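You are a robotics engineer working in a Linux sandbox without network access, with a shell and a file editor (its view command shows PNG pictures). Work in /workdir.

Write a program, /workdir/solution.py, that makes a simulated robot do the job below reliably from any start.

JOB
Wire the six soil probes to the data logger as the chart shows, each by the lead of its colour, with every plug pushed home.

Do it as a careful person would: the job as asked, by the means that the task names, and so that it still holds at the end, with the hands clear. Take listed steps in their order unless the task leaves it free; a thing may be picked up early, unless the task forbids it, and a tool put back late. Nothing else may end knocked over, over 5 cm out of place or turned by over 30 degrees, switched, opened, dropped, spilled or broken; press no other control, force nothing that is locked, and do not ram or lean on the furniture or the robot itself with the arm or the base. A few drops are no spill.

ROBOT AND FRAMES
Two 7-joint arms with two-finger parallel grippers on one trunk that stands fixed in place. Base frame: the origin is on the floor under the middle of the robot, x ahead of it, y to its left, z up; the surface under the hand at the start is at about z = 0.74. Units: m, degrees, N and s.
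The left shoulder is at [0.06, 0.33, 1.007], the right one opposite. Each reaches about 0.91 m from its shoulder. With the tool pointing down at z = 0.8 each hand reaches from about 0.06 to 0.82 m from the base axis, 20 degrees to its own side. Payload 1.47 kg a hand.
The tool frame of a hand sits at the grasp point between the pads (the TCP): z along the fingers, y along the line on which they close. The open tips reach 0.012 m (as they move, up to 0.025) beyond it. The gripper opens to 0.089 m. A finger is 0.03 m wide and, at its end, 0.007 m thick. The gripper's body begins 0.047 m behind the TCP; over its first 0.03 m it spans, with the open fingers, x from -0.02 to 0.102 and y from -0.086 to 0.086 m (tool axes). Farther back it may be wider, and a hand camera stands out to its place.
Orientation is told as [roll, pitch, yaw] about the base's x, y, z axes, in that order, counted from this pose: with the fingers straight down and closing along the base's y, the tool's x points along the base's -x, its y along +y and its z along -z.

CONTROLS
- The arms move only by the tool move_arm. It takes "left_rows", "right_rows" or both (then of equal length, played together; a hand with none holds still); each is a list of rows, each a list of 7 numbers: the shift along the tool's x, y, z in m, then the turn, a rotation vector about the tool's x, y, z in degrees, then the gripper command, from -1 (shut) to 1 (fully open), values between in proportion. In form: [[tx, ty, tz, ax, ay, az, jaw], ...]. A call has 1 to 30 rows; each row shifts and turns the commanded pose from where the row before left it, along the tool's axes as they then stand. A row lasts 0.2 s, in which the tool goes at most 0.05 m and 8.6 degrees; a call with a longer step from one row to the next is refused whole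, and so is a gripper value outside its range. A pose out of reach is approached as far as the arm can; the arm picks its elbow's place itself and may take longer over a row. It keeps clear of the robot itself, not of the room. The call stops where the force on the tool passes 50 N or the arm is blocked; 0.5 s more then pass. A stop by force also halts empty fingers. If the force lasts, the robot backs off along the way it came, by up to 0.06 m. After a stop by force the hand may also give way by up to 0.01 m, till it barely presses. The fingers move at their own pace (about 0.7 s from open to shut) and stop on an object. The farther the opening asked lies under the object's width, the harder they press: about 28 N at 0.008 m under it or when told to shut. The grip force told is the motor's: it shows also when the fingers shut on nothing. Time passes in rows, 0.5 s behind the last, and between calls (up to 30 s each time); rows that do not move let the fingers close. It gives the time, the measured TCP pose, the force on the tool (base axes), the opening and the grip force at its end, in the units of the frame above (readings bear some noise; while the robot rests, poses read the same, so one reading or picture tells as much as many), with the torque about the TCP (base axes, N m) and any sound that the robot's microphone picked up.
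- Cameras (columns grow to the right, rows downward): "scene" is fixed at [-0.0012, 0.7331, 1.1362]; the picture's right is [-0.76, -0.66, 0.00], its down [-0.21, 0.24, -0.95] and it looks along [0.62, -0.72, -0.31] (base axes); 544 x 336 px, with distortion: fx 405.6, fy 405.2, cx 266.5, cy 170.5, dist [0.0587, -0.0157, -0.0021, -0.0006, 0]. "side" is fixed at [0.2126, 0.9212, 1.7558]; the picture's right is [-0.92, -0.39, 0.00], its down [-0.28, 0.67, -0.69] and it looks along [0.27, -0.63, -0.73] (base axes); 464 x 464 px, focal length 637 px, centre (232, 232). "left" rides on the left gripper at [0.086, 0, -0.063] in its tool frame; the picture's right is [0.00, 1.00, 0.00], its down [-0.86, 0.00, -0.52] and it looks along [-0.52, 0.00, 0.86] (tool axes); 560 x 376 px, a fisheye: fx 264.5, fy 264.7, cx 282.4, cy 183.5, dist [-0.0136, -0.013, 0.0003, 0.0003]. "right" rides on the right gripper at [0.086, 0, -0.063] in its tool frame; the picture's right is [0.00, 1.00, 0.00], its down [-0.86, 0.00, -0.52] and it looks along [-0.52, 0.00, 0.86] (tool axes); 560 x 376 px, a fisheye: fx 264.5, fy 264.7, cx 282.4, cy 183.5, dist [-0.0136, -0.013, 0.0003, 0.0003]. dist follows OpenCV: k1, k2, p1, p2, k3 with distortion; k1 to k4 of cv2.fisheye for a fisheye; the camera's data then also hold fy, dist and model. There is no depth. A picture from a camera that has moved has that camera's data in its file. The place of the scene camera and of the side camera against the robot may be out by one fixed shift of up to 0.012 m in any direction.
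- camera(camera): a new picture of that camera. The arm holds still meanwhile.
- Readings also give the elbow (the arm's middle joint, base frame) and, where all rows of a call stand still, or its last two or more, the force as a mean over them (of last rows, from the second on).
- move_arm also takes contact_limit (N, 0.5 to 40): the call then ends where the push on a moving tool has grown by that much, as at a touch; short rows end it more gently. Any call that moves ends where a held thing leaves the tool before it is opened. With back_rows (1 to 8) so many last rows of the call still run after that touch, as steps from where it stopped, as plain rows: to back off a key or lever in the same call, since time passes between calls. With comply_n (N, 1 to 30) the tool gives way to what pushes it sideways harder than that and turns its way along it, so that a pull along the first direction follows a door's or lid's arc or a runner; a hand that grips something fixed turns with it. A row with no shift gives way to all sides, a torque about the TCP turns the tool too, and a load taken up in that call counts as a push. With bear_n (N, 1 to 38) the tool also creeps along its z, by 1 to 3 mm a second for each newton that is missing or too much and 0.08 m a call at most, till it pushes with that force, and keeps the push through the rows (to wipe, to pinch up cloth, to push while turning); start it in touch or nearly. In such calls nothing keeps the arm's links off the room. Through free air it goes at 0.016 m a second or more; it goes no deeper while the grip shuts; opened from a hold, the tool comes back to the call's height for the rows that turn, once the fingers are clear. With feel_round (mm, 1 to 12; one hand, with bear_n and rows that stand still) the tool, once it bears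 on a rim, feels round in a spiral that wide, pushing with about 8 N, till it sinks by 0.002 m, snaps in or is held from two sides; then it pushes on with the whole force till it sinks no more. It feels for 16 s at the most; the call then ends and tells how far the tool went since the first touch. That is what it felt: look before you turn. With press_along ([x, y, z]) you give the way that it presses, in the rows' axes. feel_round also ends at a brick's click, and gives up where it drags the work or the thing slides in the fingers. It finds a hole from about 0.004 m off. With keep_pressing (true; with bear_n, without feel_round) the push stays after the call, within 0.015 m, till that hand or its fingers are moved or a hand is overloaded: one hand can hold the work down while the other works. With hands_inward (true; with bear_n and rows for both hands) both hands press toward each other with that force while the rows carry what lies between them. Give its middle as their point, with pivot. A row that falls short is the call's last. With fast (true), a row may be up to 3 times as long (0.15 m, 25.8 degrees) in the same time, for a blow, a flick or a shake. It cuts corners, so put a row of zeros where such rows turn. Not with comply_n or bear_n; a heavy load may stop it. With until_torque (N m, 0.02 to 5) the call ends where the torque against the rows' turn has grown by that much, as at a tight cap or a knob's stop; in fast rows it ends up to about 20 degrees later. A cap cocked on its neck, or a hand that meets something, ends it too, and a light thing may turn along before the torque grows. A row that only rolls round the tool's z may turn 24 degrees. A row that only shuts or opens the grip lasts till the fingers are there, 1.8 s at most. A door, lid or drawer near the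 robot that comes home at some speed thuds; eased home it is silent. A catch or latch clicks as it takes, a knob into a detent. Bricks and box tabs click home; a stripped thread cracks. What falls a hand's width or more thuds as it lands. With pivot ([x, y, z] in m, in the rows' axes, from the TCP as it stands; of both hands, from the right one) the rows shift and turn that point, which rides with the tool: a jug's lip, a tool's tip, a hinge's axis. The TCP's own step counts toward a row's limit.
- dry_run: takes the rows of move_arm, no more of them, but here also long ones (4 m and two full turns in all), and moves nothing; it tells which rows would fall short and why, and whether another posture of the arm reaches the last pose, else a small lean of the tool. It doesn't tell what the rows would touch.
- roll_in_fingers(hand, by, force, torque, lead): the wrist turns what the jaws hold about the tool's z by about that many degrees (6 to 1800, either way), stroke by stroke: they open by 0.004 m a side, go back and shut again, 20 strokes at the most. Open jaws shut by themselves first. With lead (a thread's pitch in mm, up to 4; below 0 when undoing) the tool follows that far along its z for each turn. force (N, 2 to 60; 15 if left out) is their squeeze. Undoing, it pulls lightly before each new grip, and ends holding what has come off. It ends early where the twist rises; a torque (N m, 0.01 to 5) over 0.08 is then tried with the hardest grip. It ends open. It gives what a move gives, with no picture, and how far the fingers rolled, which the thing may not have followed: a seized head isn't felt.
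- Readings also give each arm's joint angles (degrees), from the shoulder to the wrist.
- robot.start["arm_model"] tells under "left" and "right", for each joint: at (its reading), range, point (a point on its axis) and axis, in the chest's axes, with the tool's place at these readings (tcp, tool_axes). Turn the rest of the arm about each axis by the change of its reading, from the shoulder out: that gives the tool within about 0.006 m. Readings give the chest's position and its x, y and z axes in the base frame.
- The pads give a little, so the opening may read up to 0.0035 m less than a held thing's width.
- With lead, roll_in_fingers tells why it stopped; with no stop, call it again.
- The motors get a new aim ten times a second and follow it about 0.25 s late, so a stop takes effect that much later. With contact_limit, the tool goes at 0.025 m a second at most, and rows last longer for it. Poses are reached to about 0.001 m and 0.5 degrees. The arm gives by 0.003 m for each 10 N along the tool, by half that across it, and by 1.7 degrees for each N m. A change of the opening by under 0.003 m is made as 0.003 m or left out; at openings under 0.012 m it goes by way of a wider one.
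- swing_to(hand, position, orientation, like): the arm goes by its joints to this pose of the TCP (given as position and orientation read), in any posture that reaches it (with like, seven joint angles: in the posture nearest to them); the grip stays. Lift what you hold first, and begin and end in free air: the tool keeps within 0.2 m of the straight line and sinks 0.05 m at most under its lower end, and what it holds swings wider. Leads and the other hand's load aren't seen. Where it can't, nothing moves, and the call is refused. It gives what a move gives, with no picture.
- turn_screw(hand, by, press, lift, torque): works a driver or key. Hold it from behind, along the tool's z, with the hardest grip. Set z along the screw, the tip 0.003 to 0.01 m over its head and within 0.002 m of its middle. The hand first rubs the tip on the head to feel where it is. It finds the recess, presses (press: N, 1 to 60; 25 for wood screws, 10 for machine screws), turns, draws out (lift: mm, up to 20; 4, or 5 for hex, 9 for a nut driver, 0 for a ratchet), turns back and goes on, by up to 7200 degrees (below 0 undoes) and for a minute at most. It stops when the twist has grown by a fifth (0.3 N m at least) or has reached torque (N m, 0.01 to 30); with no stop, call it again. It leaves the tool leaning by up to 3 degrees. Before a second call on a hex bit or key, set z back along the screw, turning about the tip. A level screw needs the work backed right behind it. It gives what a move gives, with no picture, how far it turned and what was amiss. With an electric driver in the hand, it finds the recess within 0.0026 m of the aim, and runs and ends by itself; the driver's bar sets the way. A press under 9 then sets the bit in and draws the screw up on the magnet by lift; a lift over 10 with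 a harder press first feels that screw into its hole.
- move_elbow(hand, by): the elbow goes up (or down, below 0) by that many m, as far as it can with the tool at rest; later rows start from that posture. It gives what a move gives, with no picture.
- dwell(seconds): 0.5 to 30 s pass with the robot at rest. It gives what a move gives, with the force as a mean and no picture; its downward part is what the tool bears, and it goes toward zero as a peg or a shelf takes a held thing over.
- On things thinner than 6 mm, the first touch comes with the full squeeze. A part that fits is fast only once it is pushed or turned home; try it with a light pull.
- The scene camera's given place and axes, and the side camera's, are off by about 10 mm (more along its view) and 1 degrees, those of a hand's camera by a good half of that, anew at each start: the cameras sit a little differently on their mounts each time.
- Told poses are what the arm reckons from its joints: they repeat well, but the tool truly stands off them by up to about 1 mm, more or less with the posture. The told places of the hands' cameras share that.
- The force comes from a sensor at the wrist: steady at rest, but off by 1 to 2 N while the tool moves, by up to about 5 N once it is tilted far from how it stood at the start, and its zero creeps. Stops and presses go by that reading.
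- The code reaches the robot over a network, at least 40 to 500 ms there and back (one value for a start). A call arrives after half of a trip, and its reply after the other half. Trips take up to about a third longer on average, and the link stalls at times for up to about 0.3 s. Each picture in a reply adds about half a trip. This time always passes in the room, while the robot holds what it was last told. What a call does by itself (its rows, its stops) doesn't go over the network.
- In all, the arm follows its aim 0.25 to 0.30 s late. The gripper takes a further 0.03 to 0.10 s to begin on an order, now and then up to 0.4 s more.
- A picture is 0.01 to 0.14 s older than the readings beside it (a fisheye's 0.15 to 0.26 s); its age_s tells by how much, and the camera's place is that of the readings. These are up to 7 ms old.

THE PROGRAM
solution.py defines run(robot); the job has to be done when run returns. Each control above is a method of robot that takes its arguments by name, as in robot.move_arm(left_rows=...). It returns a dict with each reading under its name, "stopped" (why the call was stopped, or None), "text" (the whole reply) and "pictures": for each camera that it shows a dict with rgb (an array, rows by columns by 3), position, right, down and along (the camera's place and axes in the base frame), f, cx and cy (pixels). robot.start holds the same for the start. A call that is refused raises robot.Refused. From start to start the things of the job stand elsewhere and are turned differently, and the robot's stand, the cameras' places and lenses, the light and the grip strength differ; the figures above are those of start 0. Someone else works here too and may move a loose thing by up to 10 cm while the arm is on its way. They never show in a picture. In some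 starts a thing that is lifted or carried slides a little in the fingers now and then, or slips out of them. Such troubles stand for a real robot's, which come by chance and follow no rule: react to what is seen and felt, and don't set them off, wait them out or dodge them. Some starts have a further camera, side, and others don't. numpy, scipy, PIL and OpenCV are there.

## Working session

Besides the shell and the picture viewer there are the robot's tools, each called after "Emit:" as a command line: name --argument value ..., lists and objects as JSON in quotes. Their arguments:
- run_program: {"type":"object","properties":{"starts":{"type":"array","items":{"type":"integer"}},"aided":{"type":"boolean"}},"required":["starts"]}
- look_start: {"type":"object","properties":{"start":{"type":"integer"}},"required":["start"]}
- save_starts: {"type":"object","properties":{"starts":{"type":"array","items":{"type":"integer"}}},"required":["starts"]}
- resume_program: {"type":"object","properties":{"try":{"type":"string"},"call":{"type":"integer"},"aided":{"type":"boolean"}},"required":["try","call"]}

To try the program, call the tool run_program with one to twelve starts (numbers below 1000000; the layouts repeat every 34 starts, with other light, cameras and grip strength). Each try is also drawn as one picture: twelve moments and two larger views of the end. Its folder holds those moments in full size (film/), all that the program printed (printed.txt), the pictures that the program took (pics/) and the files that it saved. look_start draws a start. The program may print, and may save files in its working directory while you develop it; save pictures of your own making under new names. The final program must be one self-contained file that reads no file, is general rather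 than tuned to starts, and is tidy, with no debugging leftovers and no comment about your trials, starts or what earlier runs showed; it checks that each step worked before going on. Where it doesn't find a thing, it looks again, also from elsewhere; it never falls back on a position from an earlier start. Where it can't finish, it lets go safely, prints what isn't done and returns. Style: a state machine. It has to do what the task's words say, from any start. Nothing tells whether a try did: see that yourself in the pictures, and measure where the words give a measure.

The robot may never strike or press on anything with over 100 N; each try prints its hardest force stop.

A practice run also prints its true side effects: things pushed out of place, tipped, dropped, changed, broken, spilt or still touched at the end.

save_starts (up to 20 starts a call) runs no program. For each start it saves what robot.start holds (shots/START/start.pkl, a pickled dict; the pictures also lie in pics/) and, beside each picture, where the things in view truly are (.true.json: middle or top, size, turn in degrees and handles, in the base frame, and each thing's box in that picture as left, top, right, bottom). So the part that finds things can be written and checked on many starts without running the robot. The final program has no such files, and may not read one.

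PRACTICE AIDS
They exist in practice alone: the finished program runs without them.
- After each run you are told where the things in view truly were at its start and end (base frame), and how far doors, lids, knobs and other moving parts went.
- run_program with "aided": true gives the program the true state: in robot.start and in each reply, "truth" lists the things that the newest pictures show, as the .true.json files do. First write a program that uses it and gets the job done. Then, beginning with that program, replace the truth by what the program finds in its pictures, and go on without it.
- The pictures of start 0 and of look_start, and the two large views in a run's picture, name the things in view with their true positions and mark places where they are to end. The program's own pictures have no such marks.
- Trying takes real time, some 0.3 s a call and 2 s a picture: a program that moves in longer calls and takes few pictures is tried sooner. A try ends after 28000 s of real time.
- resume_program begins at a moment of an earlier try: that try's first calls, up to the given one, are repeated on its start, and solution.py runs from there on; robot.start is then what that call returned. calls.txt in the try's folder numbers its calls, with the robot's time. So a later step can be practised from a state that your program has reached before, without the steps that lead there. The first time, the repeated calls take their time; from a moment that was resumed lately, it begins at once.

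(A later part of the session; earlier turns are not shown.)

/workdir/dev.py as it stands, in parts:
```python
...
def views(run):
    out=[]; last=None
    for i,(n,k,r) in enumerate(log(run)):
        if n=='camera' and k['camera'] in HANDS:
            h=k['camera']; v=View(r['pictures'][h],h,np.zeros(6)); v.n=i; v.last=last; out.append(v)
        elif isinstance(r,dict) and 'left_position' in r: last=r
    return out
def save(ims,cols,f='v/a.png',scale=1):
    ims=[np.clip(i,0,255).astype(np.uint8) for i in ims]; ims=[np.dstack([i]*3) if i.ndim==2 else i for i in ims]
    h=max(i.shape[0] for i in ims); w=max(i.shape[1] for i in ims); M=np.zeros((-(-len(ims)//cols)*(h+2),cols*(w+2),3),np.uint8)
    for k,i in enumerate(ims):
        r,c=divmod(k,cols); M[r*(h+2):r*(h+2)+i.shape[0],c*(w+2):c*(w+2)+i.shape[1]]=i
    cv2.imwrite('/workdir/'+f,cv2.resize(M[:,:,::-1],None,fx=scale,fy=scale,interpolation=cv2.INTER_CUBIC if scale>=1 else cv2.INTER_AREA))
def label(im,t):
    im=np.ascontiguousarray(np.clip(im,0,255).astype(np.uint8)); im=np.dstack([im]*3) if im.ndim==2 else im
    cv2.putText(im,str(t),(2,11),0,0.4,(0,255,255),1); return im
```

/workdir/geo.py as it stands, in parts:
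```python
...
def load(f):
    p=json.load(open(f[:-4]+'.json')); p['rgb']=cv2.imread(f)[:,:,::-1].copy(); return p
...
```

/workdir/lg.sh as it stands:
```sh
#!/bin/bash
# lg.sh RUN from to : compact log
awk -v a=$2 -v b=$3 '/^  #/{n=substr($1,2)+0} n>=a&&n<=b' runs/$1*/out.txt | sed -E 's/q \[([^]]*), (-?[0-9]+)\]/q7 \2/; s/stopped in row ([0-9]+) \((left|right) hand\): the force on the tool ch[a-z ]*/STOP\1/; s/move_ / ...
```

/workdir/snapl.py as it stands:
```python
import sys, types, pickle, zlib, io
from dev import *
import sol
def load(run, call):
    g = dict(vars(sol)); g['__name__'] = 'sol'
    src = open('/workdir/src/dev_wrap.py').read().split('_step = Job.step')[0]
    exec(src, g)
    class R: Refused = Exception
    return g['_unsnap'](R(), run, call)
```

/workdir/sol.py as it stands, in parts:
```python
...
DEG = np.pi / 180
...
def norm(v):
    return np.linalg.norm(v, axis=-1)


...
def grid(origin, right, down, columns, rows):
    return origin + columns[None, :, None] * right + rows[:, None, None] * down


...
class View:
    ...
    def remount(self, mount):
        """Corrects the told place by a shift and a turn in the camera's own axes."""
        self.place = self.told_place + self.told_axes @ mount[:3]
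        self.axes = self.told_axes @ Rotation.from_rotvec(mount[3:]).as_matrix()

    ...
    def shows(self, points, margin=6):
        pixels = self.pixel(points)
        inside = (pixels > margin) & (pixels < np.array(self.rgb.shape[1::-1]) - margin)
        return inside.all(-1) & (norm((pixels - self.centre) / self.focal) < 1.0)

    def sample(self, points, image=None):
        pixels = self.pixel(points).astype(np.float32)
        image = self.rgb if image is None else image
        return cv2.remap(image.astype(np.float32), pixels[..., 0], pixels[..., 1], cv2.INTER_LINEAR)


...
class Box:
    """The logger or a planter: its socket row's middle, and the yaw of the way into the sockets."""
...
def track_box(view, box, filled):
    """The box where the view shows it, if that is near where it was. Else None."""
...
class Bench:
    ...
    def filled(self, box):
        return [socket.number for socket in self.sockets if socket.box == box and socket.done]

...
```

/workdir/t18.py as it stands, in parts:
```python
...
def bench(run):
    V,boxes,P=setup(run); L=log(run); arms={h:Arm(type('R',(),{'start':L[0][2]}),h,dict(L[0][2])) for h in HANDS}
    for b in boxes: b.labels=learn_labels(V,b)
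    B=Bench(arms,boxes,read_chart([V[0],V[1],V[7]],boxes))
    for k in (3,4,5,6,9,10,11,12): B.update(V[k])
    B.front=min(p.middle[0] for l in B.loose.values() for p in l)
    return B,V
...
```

```bash
cd /workdir && cat > t_short.py <<'EOF'
import pickle,sys,glob,re
import numpy as np
for d in sorted(sum((glob.glob(f'/workdir/runs/{a}*') for a in sys.argv[1:]),[])):
    try: L=pickle.load(open(d+'/log.pkl','rb'))
    except Exception: continue
    last=-9; c=0
    for i,(name,k,r) in enumerate(L):
        if isinstance(r,dict) and 'out of reach' in r.get('text',''):
            l=[l for l in r['text'].split('\n') if 'out of reach' in l][0]; h=l.split()[0]
            if i-last>5 and c<4:
                c+=1
                print(d[-11:],i,h[0],r[h+'_position'],round(r[h+'_orientation'][2]),'el',np.round(r['left_elbow'],2),np.round(r['right_elbow'],2),re.sub(r'.*\(row','',l)[:70])
            last=i
EOF
python t_short.py 069 074
```

```text
/069_start1 274 r [0.569, -0.3999, 0.8061] 9 el [-0.03  0.57  1.16] [ 0.2  -0.36  1.27]  6: joint 3, 7 at its end (1 is at the shoulder); short by 0.002 m and
069_start17 738 l [0.5964, -0.0765, 0.786] 5 el [0.31 0.17 1.04] [-0.01 -0.1   1.18]  3: the arm is stretched; short by 0.004 m and 3.0 degrees)
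069_start17 747 l [0.5975, -0.0771, 0.788] 5 el [0.31 0.17 1.05] [-0.01 -0.1   1.18]  3: the arm is stretched; short by 0.005 m and 5.0 degrees)
069_start17 756 l [0.5972, -0.0771, 0.7875] 4 el [0.31 0.17 1.05] [-0.01 -0.1   1.18]  3: the arm is stretched; short by 0.005 m and 5.0 degrees)
069_start17 765 l [0.5976, -0.0769, 0.7877] 4 el [0.31 0.17 1.04] [-0.01 -0.1   1.18]  3: the arm is stretched; short by 0.006 m and 5.0 degrees)
074_start48 207 r [0.3471, -0.1054, 0.8981] 67 el [-0.    0.14  1.22] [ 0.02 -0.06  0.9 ]  2: the arm would meet the robot's body; short by 0.033 m and 3.0 degr
074_start51 80 r [0.4179, -0.1193, 0.9333] 97 el [0.09 0.1  1.2 ] [ 0.04 -0.04  1.06]  3: the arm would meet the other arm; short by 0.007 m and 6.0 degrees
074_start54 272 r [0.3429, -0.1575, 0.8704] 72 el [0.   0.13 1.22] [ 0.01 -0.06  0.89]  2: the arm would meet the robot's body; short by 0.005 m and 0.0 degr
074_start62 99 r [0.3466, -0.0617, 0.9049] 100 el [0.11 0.13 1.22] [-0.05 -0.06  1.03]  1: the arm would meet the robot's body; short by 0.007 m and 0.0 degr
```

```bash
cd /workdir && python sl.py 074_start62 | cut -c1-330
```

```text
boxes [(0.561, 0.376, 2.0), (0.566, 0.09, 3.3), (0.594, -0.174, -6.0)]
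47 red 0.324,0.146,-106 c0.09 >0.0 l-60 (7,0,9,0) d-0.1(0.9|2) d-0.9(0.1|0) d3.3(6.7|1) 6.4 6.9 7.1 7.6 8.0 REGRIP @-6.8 9.1 10.4 SNAP 12.8
98 blue 0.341,-0.044,102 c0.11 >2.0 r-60 (7,0,9,0) r14/12 !100 GRIP: the right arm fell short of its goal
106 blue 0.341,-0.044,101 c0.23 >2.0 r-60 (0,0,-32,0) relay
129 blue 0.375,0.029,96 c0.03 >2.0 r-60 (7,0,9,0) r14/12 d6.1(4.5|2) 10.7 11.6 SNAP 15.9
161 purple 0.529,0.006,83 c0.19 >2.2 r-60 (0,-20,9,0) relay
184 purple 0.376,0.051,115 c0.03 >2.2 r-60 (7,0,9,0) d5.5(3.6|1) 9.7 12.3 SNAP 14.2
217 yellow 0.439,0.241,-112 c0.01 >0.1 l-60 (7,0,9,0) d5.0(3.2|-2) SNAP 14.3
249 white 0.417,0.020,102 c0.02 >2.1 l10 (12,0,9,0) r-7/12 d5.8(4.4|2) 12.4 SNAP 16.5
283 green 0.494,0.115,-90 c0.01 >0.2 l-60 (7,0,9,0) d1.6(5.4|3) 6.9 7.6 SNAP 11.5 BOX0 +2 +1 +0.0
315 red 0.370,0.192,-92 c0.04 >1.1 l-60 (3,0,9,0) r-7/12 d4.6(4.4|1) 9.5 SNAP 13.9
348 white 0.455,0.031,92 c0.14 >1.5 l10 (3,0,9,-4) d5.3(3.1|2) 10.6 11.8 12.0 13.0 SNAP 16.6
383 blue 0.384,-0.021,111 c0.01 >1.2 l10 (3,0,9,0) d5.5(3.7|4) SNAP 14.0
415 purple 0.491,0.028,67 c0.15 >1.4 l10 (3,0,9,0) !427 GRIP: the hand with the purple plug is held back
433 purple 0.495,0.048,68 c0.16 >1.4 l10 (3,0,9,0) d4.1(3.4|1) 9.8 SNAP 14.3
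478 green 0.455,0.164,-86 c0.28 >1.3 l-60 (0,0,32,0) relay !489 GRIP: the hand with the green plug is held back
498 green 0.454,0.163,-86 c0.16 >1.3 r-25 (3,0,9,0) r-7/12 MOVED45 d5.2(3.1|1) 14.3 SNAP 22.5 MOVED8 BOX1 +21 -21 +11.6
549 yellow 0.410,0.248,-46 c0.13 >1.0 l-60 (3,0,9,0) r-14/12 d-0.4(5.8|3) 3.4 11.2 18.3 REGRIP MOVED11 @-6.7 !578 REGRIP: the yellow plug doesn't go home BOX1 +8 -0 -3.3 INSPECT @0.0 @1.5 @0.2 @0.8 @-5.5 @1.6 @-1.2 @-0.3 @1.2 @0.3 @0.8 @0.9 REGRIP @-6.1 !598 REGRIP: the yellow plug doesn't go home BOX1 -2 +1 +0.2 INSPECT @0.1 @1
```

```bash
cd /workdir && ./lg.sh 074_start62 474 512 230 | grep -v "push\|depth"; cat mix.py | head -20
```

```text
  #474 swing l 0 [0.4798 0.0796 0.9802] [0.2 0.1 -133.9] q7 42 F [0.6 -0.9 0.1] gap 0.0216 t 1008.9 >> stops so far: 1 the hardest at 50 N
  #475 l 9 [0.4146 0.2814 0.9296] [-0.2 -7.1 -99.9] q7 44 F [0.7 -0.9 0.2] gap 0.0216 t 1011.4 >> stops so far: 1 the hardest at 50 N
  #476 camera left
 == PLAN [0.5623 0.3764 0.7841 2.0] [0.5654 0.0912 0.7849 3.0] [0.5935 -0.1728 0.7851 -6.1] (cpu 91)
 == LOOK green [0.4545 0.1625 0.7463] yaw -86 sc 0.81 c 0.28 > 1.3 left sw -60 grip (0 0 32 0) roll None spot [0.398  0.1744 0.7464] -86 (cpu 93)
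  #477 l 9 [0.4527 0.1947 0.9298] [-0.2 0.0 -86.1] q7 70 F [0.5 -0.9 0.3] gap 0.0216 t 1018.3 >> stops so far: 1 the hardest at 50 N
  #478 camera left
 == GRIP green [0.4547 0.1636 0.7462] yaw -86 sc 0.78 c 0.28 > 1.3 left sw -60 grip (0 0 32 0) roll None spot [0.422  0.1264 0.7464] -86 (cpu 97)
  #479 l 2 [0.4525 0.196 0.8649] [0.2 0.2 -85.6] q7 68 F [0.5 -1.0 0.4] gap 0.0216 t 1022.7 >> stops so far: 1 the hardest at 50 N
  #480 l 4 [0.4519 0.1952 0.8044] [0.3 0.2 -85.6] q7 66 F [0.6 -0.8 0.2] gap 0.0216 t 1026.2 >> stops so far: 1 the hardest at 50 N
  #481 camera left
  #482 l 1 [0.4522 0.1946 0.7818] [-0.2 0.0 -85.6] q7 65 F [0.7 -0.8 0.2] gap 0.0216 t 1028.1 >> stops so far: 1 the hardest at 50 N
  #483 l 6 [0.4527 0.1944 0.7703] [-0.2 0.1 -85.6] q7 65 F [0.7 -1.0 0.7] gap 0.0216 t 1030.0 >> stops so far: 1 the hardest at 50 N
  #484 l 12 [0.4529 0.1946 0.7699] [-0.2 0.1 -85.6] q7 65 F [0.6 -1.0 1.3] gap 0.0216 t 1031.3 >> stops so far: 1 the hardest at 50 N | STOP4
  #485 l 1 [0.4528 0.1946 0.7701] [-0.2 0.0 -85.6] q7 65 F [0.6 -1.0 0.8] gap 0.0216 t 1032.2 >> stops so far: 1 the hardest at 50 N
  #486 l 1 [0.4529 0.1946 0.7701] [-0.2 0.1 -86.1] q7 64 F [0.8 -1.2 0.5] gap 0.0068 t 1033.5 >> stops so far: 1 the hardest at 50 N
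  #487 l 1 [0.453 0.1947 0.7723] [-0.2 0.0 -86.1] q7 64 F [0.8 -1.1 0.1] gap 0.0068 t 1034.4 >> stops so far: 1 the hardest at 50 N
  #488 l 12 [0.4526 0.2108 0.7742] [0.1 -0.2 -86.1] q7 62 F [2.3 -3.1 0.8] gap 0.0068 t 1036.7 >> stops so far: 1 the hardest at 50 N | STOP8
  #489 l 5 [0.4515 0.1955 0.7704] [-0.3 0.4 -86.1] q7 64 F [0.7 -0.7 0.0] gap 0.0068 t 1038.3 >> stops so far: 1 the hardest at 50 N
GRIP: the hand with the green plug is held back
 == RECOVER  (cpu 97)
  #490 l 3 [0.4523 0.195 0.7692] [-0.3 0.4 -86.0] q7 65 F [0.4 -1.1 1.5] gap 0.0068 t 1039.7 >> stops so far: 1 the hardest at 50 N | STOP3
  #491 l 1 [0.4522 0.195 0.7692] [-0.3 0.4 -86.0] q7 65 F [0.6 -1.0 0.5] gap 0.022 t 1040.8 >> stops so far: 1 the hardest at 50 N
  #492 l 5 [0.4521 0.1962 0.9298] [-0.3 0.1 -86.0] q7 71 F [0.5 -0.9 0.2] gap 0.022 t 1042.5 >> stops so far: 1 the hardest at 50 N
  #493 camera left
 == PLAN [0.5623 0.3764 0.7841 2.0] [0.5654 0.0912 0.7849 3.0] [0.5935 -0.1728 0.7851 -6.1] (cpu 98)
 == LOOK green [0.455  0.1579 0.7464] yaw -70 sc 0.50 c 0.13 > 1.3 right sw -25 grip (3 0 9 0) roll -7/12 (cpu 99)
  #494 l 12 [0.3297 0.4957 0.9693] [-0.3 -0.1 -13.9] q7 94 F [0.7 -1.3 0.5] gap 0.022 t 1047.6 >> stops so far: 1 the hardest at 50 N
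  #495 r 1 [0.3294 -0.3052 0.9899] [0.1 -0.1 -40.1] q7 -167 F [-0.3 0.0 0.1] gap 0.022 t 1048.5 >> stops so far: 1 the hardest at 50 N
  #496 swing r 0 [0.4798 -0.08 0.9802] [-0.1 0.1 -97.2] q7 -65 F [-0.2 0.2 -0.2] gap 0.0216 t 1051.4 >> stops so far: 1 the hardest at 50 N
  #497 r 15 [0.451 0.1665 0.93] [-0.1 -2.8 -70.0] q7 -74 F [-0.2 0.0 -0.2] gap 0.0216 t 1055.1 >> stops so far: 1 the hardest at 50 N
  #498 camera right
 == GRIP green [0.4537 0.1628 0.7464] yaw -86 sc 0.89 c 0.16 > 1.3 right sw -25 grip (3 0 9 0) roll -7/12 (cpu 101)
  #499 r 2 [0.4528 0.1777 0.864] [-0.2 -3.2 -86.4] q7 -55 F [-0.4 0.2 -0.6] gap 0.0216 t 1059.3 >> stops so far: 1 the hardest at 50 N
  #500 r 4 [0.4528 0.1748 0.8051] [-0.2 -3.2 -86.3] q7 -53 F [-0.2 0.0 -0.1] gap 0.0216 t 1062.8 >> stops so far: 1 the hardest at 50 N
  #501 camera right
  #502 r 1 [0.4535 0.1736 0.7831] [0.3 -3.0 -87.3] q7 -53 F [0.0 -0.1 0.2] gap 0.022 t 1064.6 >> stops so far: 1 the hardest at 50 N
  #503 r 7 [0.4535 0.1723 0.7715] [0.3 -3.0 -87.3] q7 -51 F [0.5 -0.3 0.6] gap 0.022 t 1066.7 >> stops so far: 1 the hardest at 50 N
  #504 r 12 [0.4543 0.1724 0.7686] [0.3 -3.1 -87.3] q7 -51 F [-0.1 -0.2 1.3] gap 0.022 t 1069.1 >> stops so far: 1 the hardest at 50 N | STOP9
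  #505 r 1 [0.4534 0.1722 0.7692] [0.3 -3.0 -87.3] q7 -51 F [0.6 -0.3 0.5] gap 0.022 t 1070.0 >> stops so far: 1 the hardest at 50 N
  #506 r 1 [0.4531 0.1726 0.7693] [0.3 -3.1 -87.3] q7 -51 F [-0.1 0.1 0.5] gap 0.0128 t 1071.0 >> stops so far: 1 the hardest at 50 N
  #507 r 1 [0.4532 0.1727 0.7713] [0.3 -3.1 -87.3] q7 -51 F [-0.3 0.2 0.0] gap 0.0128 t 1071.9 >> stops so far: 1 the hardest at 50 N
 == CARRY  (cpu 101)
  #508 r 8 [0.4532 0.1731 0.7946] [0.3 -3.1 -87.3] q7 -50 F [-0.5 0.3 -0.5] gap 0.0128 t 1074.2 >> stops so far: 1 the hardest at 50 N
  #509 r 12 [0.4535 0.1728 0.8297] [0.3 -3.1 -87.3] q7 -50 F [-0.4 0.4 -0.5] gap 0.0128 t 1077.3 >> stops so far: 1 the hardest at 50 N
  #510 r 7 [0.4629 0.1552 0.8296] [-1.0 -2.8 -72.0] q7 -66 F [-0.4 0.4 -0.4] gap 0.0128 t 1079.4 >> stops so far: 1 the hardest at 50 N
  #511 r 7 [0.4722 0.1378 0.8298] [-2.2 -2.9 -57.0] q7 -81 F [-0.2 0.4 -0.5] gap 0.0128 t 1081.5 >> stops so far: 1 the hardest at 50 N
  #512 r 7 [0.4755 0.1206 0.8298] [-3.6 -2.7 -42.0] q7 -96 F [-0.4 0.4 -0.5] gap 0.0128 t 1083.6 >> stops so far: 1 the hardest at 50 N
import sys
from dev import *
# mix.py run:n[:x0,y0,x1,y1] ... -> v/a.png
ims=[]
for a in sys.argv[1:]:
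    p=a.split(':'); V={v.n:v for v in views(p[0])}; n=min(V,key=lambda k:abs(k-int(p[1]))); im=V[n].rgb[::-1,::-1]
    c=[int(x) for x in p[2].split(',')] if len(p)>2 else (0,0,560,376)
    im=im[c[1]:c[3],c[0]:c[2]]; s=590/im.shape[1]; im=cv2.resize(im,(590,396),interpolation=cv2.INTER_CUBIC)
    ims.append(label(im,f'{p[0][-7:]} {n}'))
save(ims,2)
```

```bash
cd /workdir && grep -n "hardest" runs/074_start62/out.txt | head -1 | cut -c1-50;  grep -v "push\|depth" runs/074_start62/out.txt | sed 's/>> stops so far: 1 the hardest at 50 N//' | awk '/^  #/{n=substr($1,2)+0} n>=452&&n<=474' | cut -c1-250; python - <<'EOF'
import pickle
L=pickle.load(open('/workdir/runs/074_start62/log.pkl','rb'))
for i,(name,k,r) in enumerate(L):
    if isinstance(r,dict) and 'hardest' in r.get('text',''):
        print(i,name,r['text']); break
EOF
```

```text
573:  #423 move_ l 1 [0.487, 0.0178, 0.7758] [0.1,
  #452 move_ l 15 [0.5116, 0.0214, 0.8609] [0.1, -3.2, 3.6] q [4, 23, 34, 110, -20, 50, -128] F [0.0, 1.4, -2.9] gap 0.0128 t 958.2 >> stops so far: 1, the hardest at 50 N
  #453 move_ l 2 [0.5117, 0.021, 0.8613] [0.1, -3.2, 3.6] q [4, 23, 34, 110, -20, 50, -128] F [0.2, 1.4, -2.6] gap 0.0128 t 959.3 >> stops so far: 1, the hardest at 50 N
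 == AIM  (cpu 84)
  #454 camera left
  moved 0.0004787765922002997
 == FEEL  (cpu 84)
  #455 move_ l 5 [0.528, 0.0209, 0.8063] [0.0, -3.3, 3.1] q [7, 31, 30, 108, -25, 44, -126] F [0.3, -1.1, -0.1] gap 0.0128 t 963.5 >> stops so far: 1, the hardest at 50 N
  #456 move_ l 14 [0.5361, 0.0223, 0.8048] [0.0, -2.8, 3.2] q [6, 33, 30, 106, -25, 45, -127] F [-1.0, -1.1, -2.1] gap 0.0128 t 967.3 >> stops so far: 1, the hardest at 50 N | stopped in row 14 (left hand): the force on the tool changed
  #457 move_ l 4 [0.5352, 0.0226, 0.8052] [-0.2, -2.8, 2.8] q [6, 32, 30, 106, -24, 45, -128] F [-0.5, -4.5, -3.9] gap 0.0128 t 968.8 >> stops so far: 1, the hardest at 50 N
 == PUSH  (cpu 84)
  #458 move_ l 8 [0.5419, 0.023, 0.805] [0.1, -2.5, 2.8] q [6, 34, 30, 104, -25, 46, -128] F [-10.7, -1.0, 1.8] gap 0.0128 t 971.1 >> stops so far: 1, the hardest at 50 N
  #459 move_ l 8 [0.5465, 0.0234, 0.8052] [-0.5, -2.3, 2.8] q [6, 34, 30, 104, -24, 46, -129] F [-9.2, -2.4, 1.0] gap 0.0128 t 973.4 >> heard: snap | stops so far: 1, the hardest at 50 N
 == RELEASE  (cpu 84)
  #460 move_ l 1 [0.5465, 0.0232, 0.8054] [-0.6, -2.2, 2.9] q [6, 34, 30, 104, -24, 46, -129] F [0.5, -1.4, 0.0] gap 0.0216 t 975.0 >> stops so far: 1, the hardest at 50 N
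  #461 move_ l 5 [0.5264, 0.026, 0.8485] [-0.3, -2.7, 3.1] q [4, 27, 33, 108, -21, 49, -130] F [0.2, 0.7, -2.6] gap 0.0216 t 976.6 >> stops so far: 1, the hardest at 50 N
  #462 move_ l 3 [0.522, 0.0229, 0.8503] [-0.5, -2.1, 3.3] q [4, 26, 34, 108, -20, 50, -129] F [0.2, 1.7, -2.8] gap 0.022 t 977.9 >> stops so far: 1, the hardest at 50 N
  #463 camera left
  moved 0.0008055618959701687
 == PLAN [0.5623 0.3764 0.7841 2.0] [0.5654 0.0912 0.7849 3.0] [0.5935 -0.1728 0.7851 -6.1] (cpu 84)
 == LOOK green [0.4565 0.1669 0.7464] yaw -80 sc 0.90 c 0.04 > 1.3 right sw -25 grip (3, 0, 9, 0) roll -7/12 (cpu 86)
  #464 move_ l 2 [0.5221, 0.0212, 0.931] [-0.6, -2.3, 3.2] q [2, 20, 37, 102, -15, 60, -133] F [0.9, -1.1, -0.2] gap 0.0216 t 980.7 >> stops so far: 1, the hardest at 50 N
  #465 move_ l 18 [0.3296, 0.4949, 0.9722] [-0.2, -0.1, 76.2] q [-34, -31, 2, 145, 1, 66, -136] F [0.7, -1.2, 0.1] gap 0.0216 t 985.0 >> stops so far: 1, the hardest at 50 N
  #466 move_ r 1 [0.331, -0.3074, 0.9906] [0.2, 0.0, 50.4] q [131, 56, -142, 146, 31, 84, 101] F [-0.2, 0.1, -0.1] gap 0.0216 t 986.0 >> stops so far: 1, the hardest at 50 N
  #467 swing r 0 [0.4797, -0.0799, 0.9802] [-0.1, -0.2, -107.6] q [105, 16, -81, 110, 17, 68, -54] F [-0.4, 0.0, 0.1] gap 0.022 t 989.9 >> stops so far: 1, the hardest at 50 N
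  #468 move_ r 15 [0.4483, 0.1688, 0.9293] [0.1, -2.9, -80.2] q [83, 46, -50, 71, 31, 79, -64] F [-0.1, -0.1, -0.1] gap 0.0216 t 993.6 >> stops so far: 1, the hardest at 50 N
  #469 camera right
 == PLAN [0.5623 0.3764 0.7841 2.0] [0.5654 0.0912 0.7849 3.0] [0.5935 -0.1728 0.7851 -6.1] (cpu 88)
 == LOOK yellow [0.413  0.2704 0.7464] yaw -100 sc 0.87 c 0.04 > 1.0 left sw -60 grip (7, 0, 9, 0) roll 0/12 (cpu 89)
  #470 move_ r 2 [0.4361, 0.1526, 0.9898] [0.1, -2.9, -80.2] q [86, 40, -53, 71, 29, 85, -63] F [-0.4, 0.2, -0.7] gap 0.0216 t 998.4 >> stops so far: 1, the hardest at 50 N
  #471 swing r 0 [0.4804, -0.0807, 0.9803] [0.0, 0.0, -50.4] q [105, 47, -98, 108, 46, 83, -132] F [-0.2, -0.1, 0.1] gap 0.0216 t 1000.6 >> stops so far: 1, the hardest at 50 N
  #472 move_ r 12 [0.3295, -0.3055, 0.9691] [0.2, 0.0, -40.1] q [134, 56, -141, 149, 32, 81, -167] F [-0.2, 0.3, 0.2] gap 0.0216 t 1003.7 >> stops so far: 1, the hardest at 50 N
  #473 move_ l 1 [0.3305, 0.4934, 0.99] [0.0, -0.2, 76.1] q [-33, -32, 2, 142, 1, 69, -136] F [1.0, -0.8, 0.1] gap 0.0216 t 1004.6 >> stops so far: 1, the hardest at 50 N
  #474 swing l 0 [0.4798, 0.0796, 0.9802] [0.2, 0.1, -133.9] q [105, 49, -99, 108, 48, 84, 42] F [0.6, -0.9, 0.1] gap 0.0216 t 1008.9 >> stops so far: 1, the hardest at 50 N
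423 move_arm time_s: 907.6
left_position: [0.487, 0.0178, 0.7758]
left_orientation: [0.1, -3.3, 67.1]
left_contact_force: [-0.5, -1.3, 5.1]
left_mean force: [1.24, -1.15, 3.01]
left_wrist_torque: [0.29, 0.16, 0.06]
left_finger_gap: 0.0104
left_finger_force: 0.8
left_joint angles: [19.2, 29.2, 19.0, 113.2, -18.8, 41.4, -62.5]
left_elbow: [0.23, 0.253, 1.239]
right_position: [0.3305, -0.3067, 0.97]
right_orientation: [0.2, 0.0, 50.5]
right_contact_force: [-0.2, 0.0, 0.2]
right_mean force: [-0.2, 0.05, 0.16]
right_wrist_torque: [0.0, -0.03, 0.02]
right_finger_gap: 0.0216
right_finger_force: 0.0
right_joint angles: [132.6, 55.7, -140.1, 148.8, 32.4, 81.3, 101.7]
right_elbow: [-0.063, -0.146, 1.2061]
left joints allow a turn about the tool's z of: [140.0, -290.0]
chest position: [-0.0001, 0.0, 1.007]
chest axes: [[1.0, 0.0, 0.0001], [0.0, 1.0, 0.0], [-0.0001, 0.0, 1.0]]
stops so far: 1, the hardest at 50 N
stopped in row 1 (left hand): the force on the tool passed its limit at 50 N (the readings are from after the stop); the commanded pose is now the measured one
```

```bash
cd /workdir && grep -v "push\|depth" runs/074_start62/out.txt | sed 's/>> stops so far: 1, the hardest at 50 N//' | awk '/^  #/{n=substr($1,2)+0} n>=414&&n<=434' | cut -c1-200; python mix.py 074_start62:418 074_start62:463 074_start62:469 074_start62:476 074_start62:493 074_start62:498
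```

```text
  #414 move_ l 9 [0.4871, 0.0179, 0.9306] [0.1, -3.0, 70.0] q [17, 15, 23, 105, -10, 62, -67] F [0.7, -1.4, 0.3] gap 0.0216 t 892.3 
  #415 camera left
 == GRIP purple [0.4908 0.0281 0.7463] yaw 67 sc 0.85 c 0.15 > 1.4 left sw 10 grip (3, 0, 9, 0) roll 0/12 (cpu 80)
  #416 move_ l 2 [0.4854, 0.0139, 0.8649] [0.2, -2.9, 66.8] q [17, 20, 22, 110, -13, 53, -67] F [0.6, -1.2, 0.3] gap 0.0216 t 895.4 
  #417 move_ l 4 [0.4855, 0.0173, 0.805] [0.2, -2.9, 66.8] q [18, 26, 20, 113, -16, 45, -65] F [0.7, -1.1, 0.5] gap 0.0216 t 898.9 
  #418 camera left
  #419 move_ l 1 [0.4865, 0.0179, 0.7829] [0.2, -2.9, 66.8] q [19, 28, 20, 113, -18, 42, -64] F [0.8, -0.9, 0.5] gap 0.0216 t 900.7 
  #420 move_ l 6 [0.4867, 0.0191, 0.771] [0.2, -2.9, 66.8] q [19, 30, 19, 114, -19, 41, -63] F [0.9, -1.2, 0.9] gap 0.0216 t 902.6 
  #421 move_ l 12 [0.4869, 0.0189, 0.7691] [0.2, -2.9, 66.8] q [19, 30, 19, 113, -19, 40, -63] F [0.6, -0.9, 1.6] gap 0.0216 t 904.7 >> stopped in row 7 (left hand): the force on the tool changed 
  #422 move_ l 1 [0.4869, 0.0189, 0.7693] [0.2, -2.9, 66.8] q [19, 30, 19, 113, -19, 40, -63] F [0.8, -1.2, 1.0] gap 0.0216 t 905.5 
  #423 move_ l 1 [0.487, 0.0178, 0.7758] [0.1, -3.3, 67.1] q [19, 29, 19, 113, -19, 41, -62] F [-0.5, -1.3, 5.1] gap 0.0104 t 907.6  | stopped in row 1 (left hand): the force on the tool passed i
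  #424 move_ l 1 [0.486, 0.0185, 0.7776] [0.1, -3.3, 67.1] q [19, 29, 19, 113, -19, 42, -63] F [0.9, -1.4, 0.2] gap 0.0032 t 909.0 
  #425 move_ l 12 [0.4811, 0.0077, 0.7784] [0.2, -3.3, 67.1] q [20, 29, 19, 113, -19, 42, -61] F [1.6, 0.6, 1.0] gap 0.0032 t 911.0  | stopped in row 7 (left hand): the force on the tool changed 
  #426 move_ l 8 [0.4819, 0.005, 0.7786] [0.0, -3.7, 67.5] q [21, 29, 19, 112, -19, 42, -60] F [1.9, 1.4, 1.0] gap 0.0032 t 912.7  | stopped in row 4 (left hand): the force on the tool changed 
  #427 move_ l 4 [0.484, 0.0174, 0.7767] [0.1, -2.5, 66.4] q [18, 29, 20, 114, -18, 41, -64] F [0.8, -1.7, 0.4] gap 0.0032 t 914.1 
GRIP: the hand with the purple plug is held back
 == RECOVER  (cpu 80)
  #428 move_ l 5 [0.4845, 0.0166, 0.774] [0.1, -2.6, 66.4] q [18, 29, 20, 114, -18, 41, -64] F [0.7, -1.8, 1.6] gap 0.0032 t 915.6  | stopped in row 4 (left hand): the force on the tool changed 
  #429 move_ l 1 [0.4841, 0.018, 0.7737] [0.2, -2.6, 66.4] q [18, 29, 20, 114, -18, 41, -64] F [0.8, -1.5, 0.4] gap 0.022 t 916.9 
  #430 move_ l 4 [0.4837, 0.0195, 0.9291] [0.3, -2.8, 66.5] q [15, 14, 24, 107, -10, 62, -70] F [0.6, -1.2, -0.2] gap 0.022 t 918.3 
  #431 camera left
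 == PLAN [0.5623 0.3764 0.7841 2.0] [0.5658 0.0915 0.7849 3.3] [0.5935 -0.1728 0.7851 -6.1] (cpu 81)
 == LOOK purple [0.4955 0.0499 0.7464] yaw 70 sc 0.69 c 0.15 > 1.4 left sw 10 grip (3, 0, 9, 0) roll 0/12 (cpu 82)
  #432 move_ l 9 [0.492, 0.041, 0.9301] [0.0, -3.2, 70.3] q [14, 13, 23, 108, -9, 61, -69] F [0.8, -1.4, 0.3] gap 0.022 t 923.0 
  #433 camera left
 == GRIP purple [0.4952 0.0479 0.7463] yaw 68 sc 0.82 c 0.16 > 1.4 left sw 10 grip (3, 0, 9, 0) roll 0/12 (cpu 84)
  #434 move_ l 2 [0.4891, 0.0341, 0.8658] [0.0, -3.2, 68.3] q [15, 18, 22, 112, -13, 52, -67] F [0.9, -1.2, 0.7] gap 0.022 t 925.9 
```

View /workdir/v/a.png

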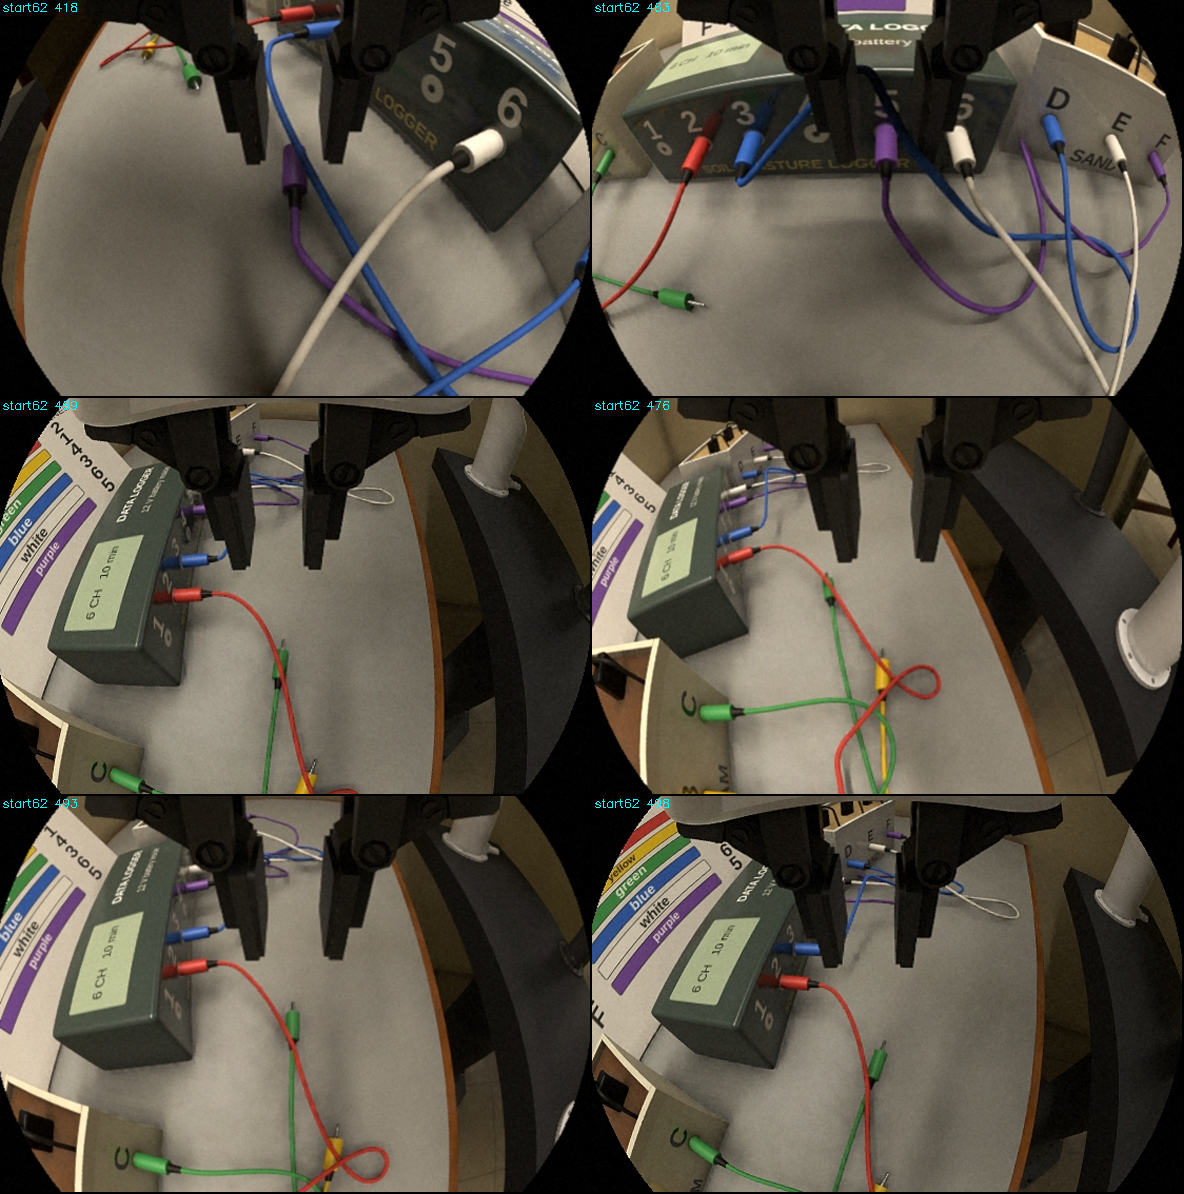

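```bash
cd /workdir && sed -n 95,208p src/p2_sockets.py; cat dev.py; cat top.py
```

```text
    found = []
    for first in places:
        for last in places:
            span = last - first
            yaw = np.arctan2(span[0], -span[1])
            if abs(norm(span) / (pitch * (count - 1)) - 1) < 0.1 and abs(yaw) < 45 * DEG:
                misses = norm(np.linspace(first, last, count)[:, None] - np.array(places))
                if misses.min(1).max() < 0.006:
                    found.append((np.take(scores, misses.argmin(1)).mean(), Box(kind, (first + last) / 2, yaw)))
    return [box for _, box in sorted(found, key=lambda entry: -entry[0])]


def find_mark(view, box, place, reach, label=None):
    """The pixel of the socket ring, or of the given label, within reach of its expected place, or None."""
    ray = place - view.place
    if not view.shows(place) or unit(ray) @ box.inward < 0.4 or norm(ray) > 0.6:
        return None
    points = box.face(place, reach + 0.0125)
    patch = view.sample(points)
    match = ring_likeness(patch, box.kind, FACE_STEP) if label is None else likeness(patch.mean(2), label)
    i, j = np.unravel_index(match.argmax(), match.shape)
    if match[i, j] < (0.72 if label is None else 0.82) or match[i - 1:i + 2, j - 1:j + 2].min() <= 0:
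        return None
    down, right = ((a - c) / (2 * (a - 2 * b + c) - 1e-9)
                   for a, b, c in (match[i - 1:i + 2, j], match[i, j - 1:j + 2]))
    return view.pixel(points[i, j] + FACE_STEP * (right * box.across - down * UP))


def find_marks(view, box, reach, filled=()):
    """The numbers and the pixels of those of the box's marks that the view shows."""
    models = [None] * len(box.sockets) + box.labels
    pixels = [None if i in filled else find_mark(view, box, place, reach, model)
              for i, (place, model) in enumerate(zip(box.marks, models))]
    seen = [i for i, pixel in enumerate(pixels) if pixel is not None]
    return seen, np.array([pixels[i] for i in seen]).reshape(-1, 2)


def learn_labels(views, box):
    """Pictures of the labels over the sockets, which stay in sight when the sockets are filled."""
    labels = []
    for socket in box.sockets:
        patches = [view.sample(box.face(socket + LABEL_HEIGHT * UP, 0.012)).mean(2)
                   for view in views if find_mark(view, box, socket, 0.002) is not None]
        if not patches:
            raise Trouble(f"a socket of a {box.kind} is not in sight")
        labels.append(np.median([(patch - patch.mean()) / (patch.std() + 1) for patch in patches], 0))
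    return labels


def track_box(view, box, filled):
    """The box where the view shows it, if that is near where it was. Else None."""
    change = np.zeros(3)

    def moved(change):
        return box.moved(np.insert(change, 2, 0))

    def misses(change):
        return view.pixel(moved(change).marks[seen]) - pixels

    for reach in (0.014, 0.004):
        seen, pixels = find_marks(view, moved(change), reach, filled)
        if not seen:
            return None
        change = least_squares(lambda x: np.r_[misses(x).ravel() / 0.4, x / [0.005, 0.005, 0.01]],
                               change, loss="soft_l1", x_scale=0.001).x
    sure = len(seen) > 1 or norm(change[:2]) < 0.003
    return moved(change) if sure and np.median(norm(misses(change))) < 1.5 else None


def search_box(view, box):
    """The box at the place round about where its row of labels fits best."""
    best, found = 0, box
    offsets = np.round((box.sockets - box.middle) @ box.across * 1000).astype(int)
    sideways = np.arange(-0.27, 0.27, 0.001)
    for ahead in np.arange(-0.12, 0.121, 0.005):
        for turn in np.arange(-30, 31, 6) * DEG:
            guess = box.moved([*ahead * box.inward, turn])
            strip = view.sample(grid(guess.middle + LABEL_HEIGHT * UP, guess.across, -UP, sideways,
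                                     np.arange(-0.015, 0.0151, 0.001))).mean(2)
            match = sum(np.roll(likeness(strip, label[::2, ::2]).max(0), -offset)
                        for label, offset in zip(box.labels, offsets))
            if match.max() > best:
                best, found = match.max(), guess.moved([*sideways[match.argmax()] * guess.across, 0])
    return found


def calibrate(views, boxes):
    """Fits the boxes' places and the cameras' mounts to all views.

    Returns the boxes, the mounts by hand, and for each view the misses of its rings in pixels.
    """
    def unpack(x):
        mounts = dict(zip(HANDS, x[:12].reshape(2, 6)))
        for view in views:
            view.remount(mounts[view.hand])
        return [box.moved(change) for box, change in zip(boxes, x[12:].reshape(-1, 4))], mounts

    def misses(x):
        sockets = [box.sockets for box in unpack(x)[0]]
        return [np.vstack([view.pixel(row[seen]) - pixels for row, (seen, pixels) in zip(sockets, found)])
                for view, found in zip(views, rings)]

    def residuals(x):
        return np.r_[np.vstack(misses(x)).ravel() / 0.4, x[:12] / np.tile(np.repeat([0.006, 0.012], 3), 2),
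                     x[12:] / 0.05]

    x = np.zeros(12 + 4 * len(boxes))
    for reach in (0.016, 0.006, 0.003):
        fitted = unpack(x)[0]
        rings = [[find_marks(view, box, reach) for box in fitted] for view in views]
        x = least_squares(residuals, x, loss="cauchy", x_scale=0.001).x
    return *unpack(x), [norm(miss) for miss in misses(x)]


import pickle, numpy as np, cv2, json, glob, time
from sol import *
np.set_printoptions(precision=4,suppress=True,linewidth=200)
def find(run): return run if run.startswith('runs/') else sorted(glob.glob(f'/workdir/runs/{run}'))[-1]
def log(run):
    L=pickle.load(open(find(run)+'/log.pkl','rb'))
    for n,k,r in L:
        if isinstance(r,dict):
            for p in r['pictures'].values(): p['rgb']=cv2.imdecode(p['rgb'],1) if p['rgb'].ndim<3 else p['rgb']
    return L
def views(run):
    out=[]; last=None
    for i,(n,k,r) in enumerate(log(run)):
        if n=='camera' and k['camera'] in HANDS:
            h=k['camera']; v=View(r['pictures'][h],h,np.zeros(6)); v.n=i; v.last=last; out.append(v)
        elif isinstance(r,dict) and 'left_position' in r: last=r
    return out
def save(ims,cols,f='v/a.png',scale=1):
    ims=[np.clip(i,0,255).astype(np.uint8) for i in ims]; ims=[np.dstack([i]*3) if i.ndim==2 else i for i in ims]
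    h=max(i.shape[0] for i in ims); w=max(i.shape[1] for i in ims); M=np.zeros((-(-len(ims)//cols)*(h+2),cols*(w+2),3),np.uint8)
    for k,i in enumerate(ims):
        r,c=divmod(k,cols); M[r*(h+2):r*(h+2)+i.shape[0],c*(w+2):c*(w+2)+i.shape[1]]=i
    cv2.imwrite('/workdir/'+f,cv2.resize(M[:,:,::-1],None,fx=scale,fy=scale,interpolation=cv2.INTER_CUBIC if scale>=1 else cv2.INTER_AREA))
def label(im,t):
    im=np.ascontiguousarray(np.clip(im,0,255).astype(np.uint8)); im=np.dstack([im]*3) if im.ndim==2 else im
    cv2.putText(im,str(t),(2,11),0,0.4,(0,255,255),1); return im
import sys,re
from dev import *
import sol
def tops(run,ns=None,step=0.0025):
    txt=open(glob.glob(f'/workdir/runs/{run}')[0]+'/out.txt').read()
    m=re.search(r'== PLAN \[.*?\] \[(\S+) (\S+)',txt); x,y=float(m.group(1)),float(m.group(2))
    pts=sol.grid(np.array([x+0.03,y+0.45,0.745]),np.array([0,-1.,0]),np.array([-1.,0,0]),np.arange(0,0.9,step),np.arange(0,0.39,step))
    G=[(int(a),b+'>'+c) for a,b,c in re.findall(r'#(\d+) camera \w+\n == GRIP (\w+).*?> (\S+)',txt)]
    V={v.n:v for v in views(run)}; out=[]
    for n,l in G:
        if ns and n not in ns: continue
        v=V[n]; im=(v.sample(pts)*v.shows(pts)[...,None]).astype(np.uint8)
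        out.append(label(np.ascontiguousarray(im),f'{n} {l}'))
    return out
if __name__=='__main__':
    ims=[]
    for r in sys.argv[1:]: ims+=tops(r)[:12]
    save(ims,4)
```

```bash
cd /workdir && cat > t_box.py <<'EOF'
# t_box.py RUN snapcall n,n,.. : box places in given pictures
from snapl import *
run=sys.argv[1]; job,_=load(run,int(sys.argv[2])); V={v.n:v for v in views(run)}
for n in map(int,sys.argv[3].split(',')):
    v=V[n]; a=job.arms[v.hand]; v.remount(a.mount); v.grey=a.grey; out=[]
    for i,b in enumerate(job.bench.boxes):
        f=track_box(v,b,job.bench.filled(i))
        out.append(f and (np.round((f.middle-b.middle)[:2]*1000).tolist(), round((f.yaw-b.yaw)/DEG,1)))
    print(n,v.hand,out)
EOF
python t_box.py 074_start62 463 463,469,476,478,481,493,498,501; python top.py 074_start62; python - <<'EOF'
from dev import *
import sol
V={v.n:v for v in views('074_start62')}
pts=sol.grid(np.array([0.75,0.45,0.828]),np.array([0,-1.,0]),np.array([-1.,0,0]),np.arange(0,0.7,0.0015),np.arange(0,0.3,0.0015))
ims=[]
for n in (469,476,478,493,498):
    v=V[n]; im=np.ascontiguousarray((v.sample(pts)*v.shows(pts)[...,None]).astype(np.uint8))
    b=Box('logger',np.array([0.5654,0.0912,0.785]),3*DEG)
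    c=[b.middle+u*b.across+w*b.inward for u,w in ((-.1425,0),(.1425,0),(.1425,.11),(-.1425,.11))]
    cv2.polylines(im,[np.array([[(0.45-p[1])/0.0015,(0.75-p[0])/0.0015] for p in c],np.int32)],True,(255,0,255),1)
    ims.append(label(im,n))
save(ims,2)
EOF
```

```text
463 left [None, ([-0.0, 0.0], np.float64(-0.0)), ([-0.0, 1.0], np.float64(0.1))]
469 right [([-1.0, -2.0], np.float64(-0.0)), None, None]
476 left [([-1.0, -1.0], np.float64(-0.0)), None, None]
478 left [([-1.0, -1.0], np.float64(-0.0)), None, None]
481 left [None, None, None]
493 left [([-1.0, -1.0], np.float64(-0.0)), None, None]
498 right [([-1.0, -2.0], np.float64(-0.0)), None, ([0.0, -3.0], np.float64(-0.0))]
501 right [None, None, None]
```

View /workdir/v/a.png

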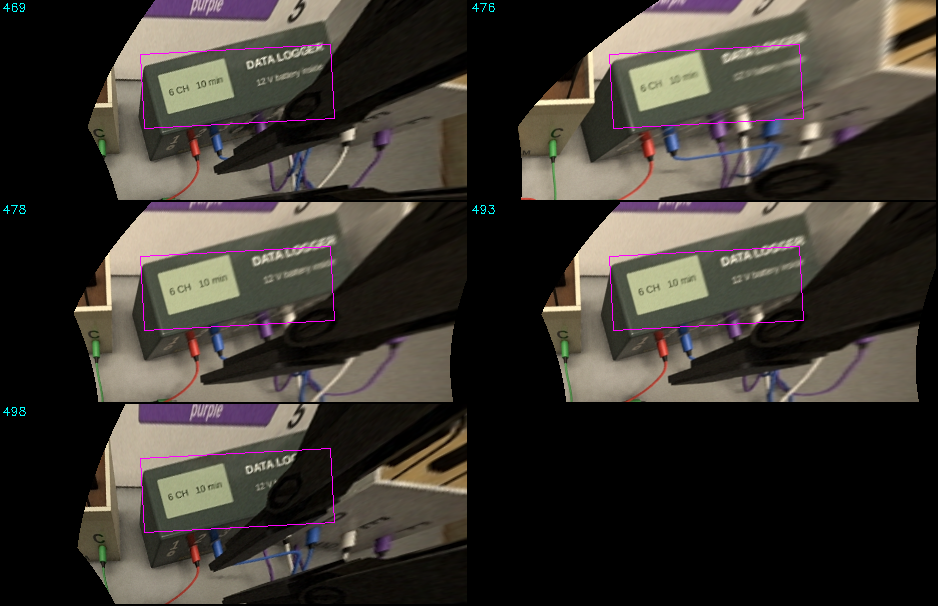

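```bash
cd /workdir && cat > t_load.py <<'EOF'
import re,sys,glob,numpy as np
from collections import defaultdict
S=defaultdict(list); stops=defaultdict(lambda:[0,0])
for d in sorted(sum((glob.glob(f'/workdir/runs/{a}*') for a in sys.argv[1:]),[])):
    st=None; zero={}; cur=[]
    def fl():
        global cur
        if cur and st in('CARRY','PUT_DOWN','RELEASE'):
            m=max(cur[:-2] or cur) if st=='PUT_DOWN' else max(cur) if st=='CARRY' else cur[-1]
            S[st].append((m[0],d[-11:],m[1],m[2]))
        cur=[]
    for l in open(d+'/out.txt'):
        m=re.match(r' == (\w+)',l)
        if m: fl(); st=m.group(1); continue
        m=re.match(r'  #(\d+) move_ (\w) \d+ .* F (\[.*?\])',l)
        if m:
            F=np.array(eval(m.group(3))); h=m.group(2)
            if st=='LOOK': zero[h]=F
            elif h in zero: cur.append((np.linalg.norm(F-zero[h]),int(m.group(1)),np.round(F-zero[h],1).tolist()))
            if st=='CARRY':
                stops[st][1]+=1
                if 'stopped in' in l: stops[st][0]+=1; print(d[-11:],m.group(1),'stop',np.round(F-zero[h],1))
for st,v in S.items():
    print(st,len(v),np.round(np.percentile([x[0] for x in v],[50,90,95,99]),1))
    for x in sorted(v)[::-1][:8]: print('   ',round(x[0],1),*x[1:])
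print(dict(stops))
EOF
python t_load.py 069 074
```

```text
074_start60 618 stop [ 0.  -0.1 -0.3]
CARRY 284 [0.7 1.1 1.2 1.7]
    4.3 074_start62 452 [-0.8, 2.8, -3.2]
    1.9 069_start19 508 [-0.7, 1.4, -1.0]
    1.8 074_start50 443 [-0.7, -0.7, -1.5]
    1.7 069_start22 493 [0.2, -0.7, 1.5]
    1.6 069_start19 562 [-0.5, 1.4, 0.6]
    1.5 /069_start1 565 [-1.4, 0.5, -0.2]
    1.4 069_start22 531 [-0.4, 1.3, 0.4]
    1.3 069_start13 487 [0.3, 1.0, -0.8]
RELEASE 268 [0.4 0.7 0.9 1.3]
    4.4 074_start62 462 [-0.6, 3.1, -3.1]
    1.8 069_start22 506 [0.3, -0.7, 1.6]
    1.3 069_start19 659 [-0.7, 0.9, -0.7]
    1.3 074_start50 455 [-0.5, -0.5, -1.1]
    1.2 069_start22 335 [-0.7, 0.2, 1.0]
    1.2 074_start50 422 [-0.1, -1.0, -0.7]
    1.1 069_start22 544 [-0.6, 0.9, 0.2]
    1.1 069_start22 269 [-0.1, 0.8, 0.7]
PUT_DOWN 114 [0.7 1.  1.2 2.3]
    3.4 069_start17 930 [0.5, 0.3, 3.4]
    2.4 069_start19 482 [1.0, 2.0, -1.0]
    1.5 074_start54 626 [0.4, -1.3, -0.7]
    1.5 074_start48 224 [-0.9, 1.0, -0.6]
    1.4 069_start21 418 [0.4, 1.0, -0.9]
    1.3 /069_start1 477 [1.1, 0.2, 0.6]
    1.2 074_start43 659 [-0.1, 0.2, -1.2]
    1.2 069_start17 126 [0.3, -0.3, -1.1]
{'CARRY': [1, 2836]}
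```

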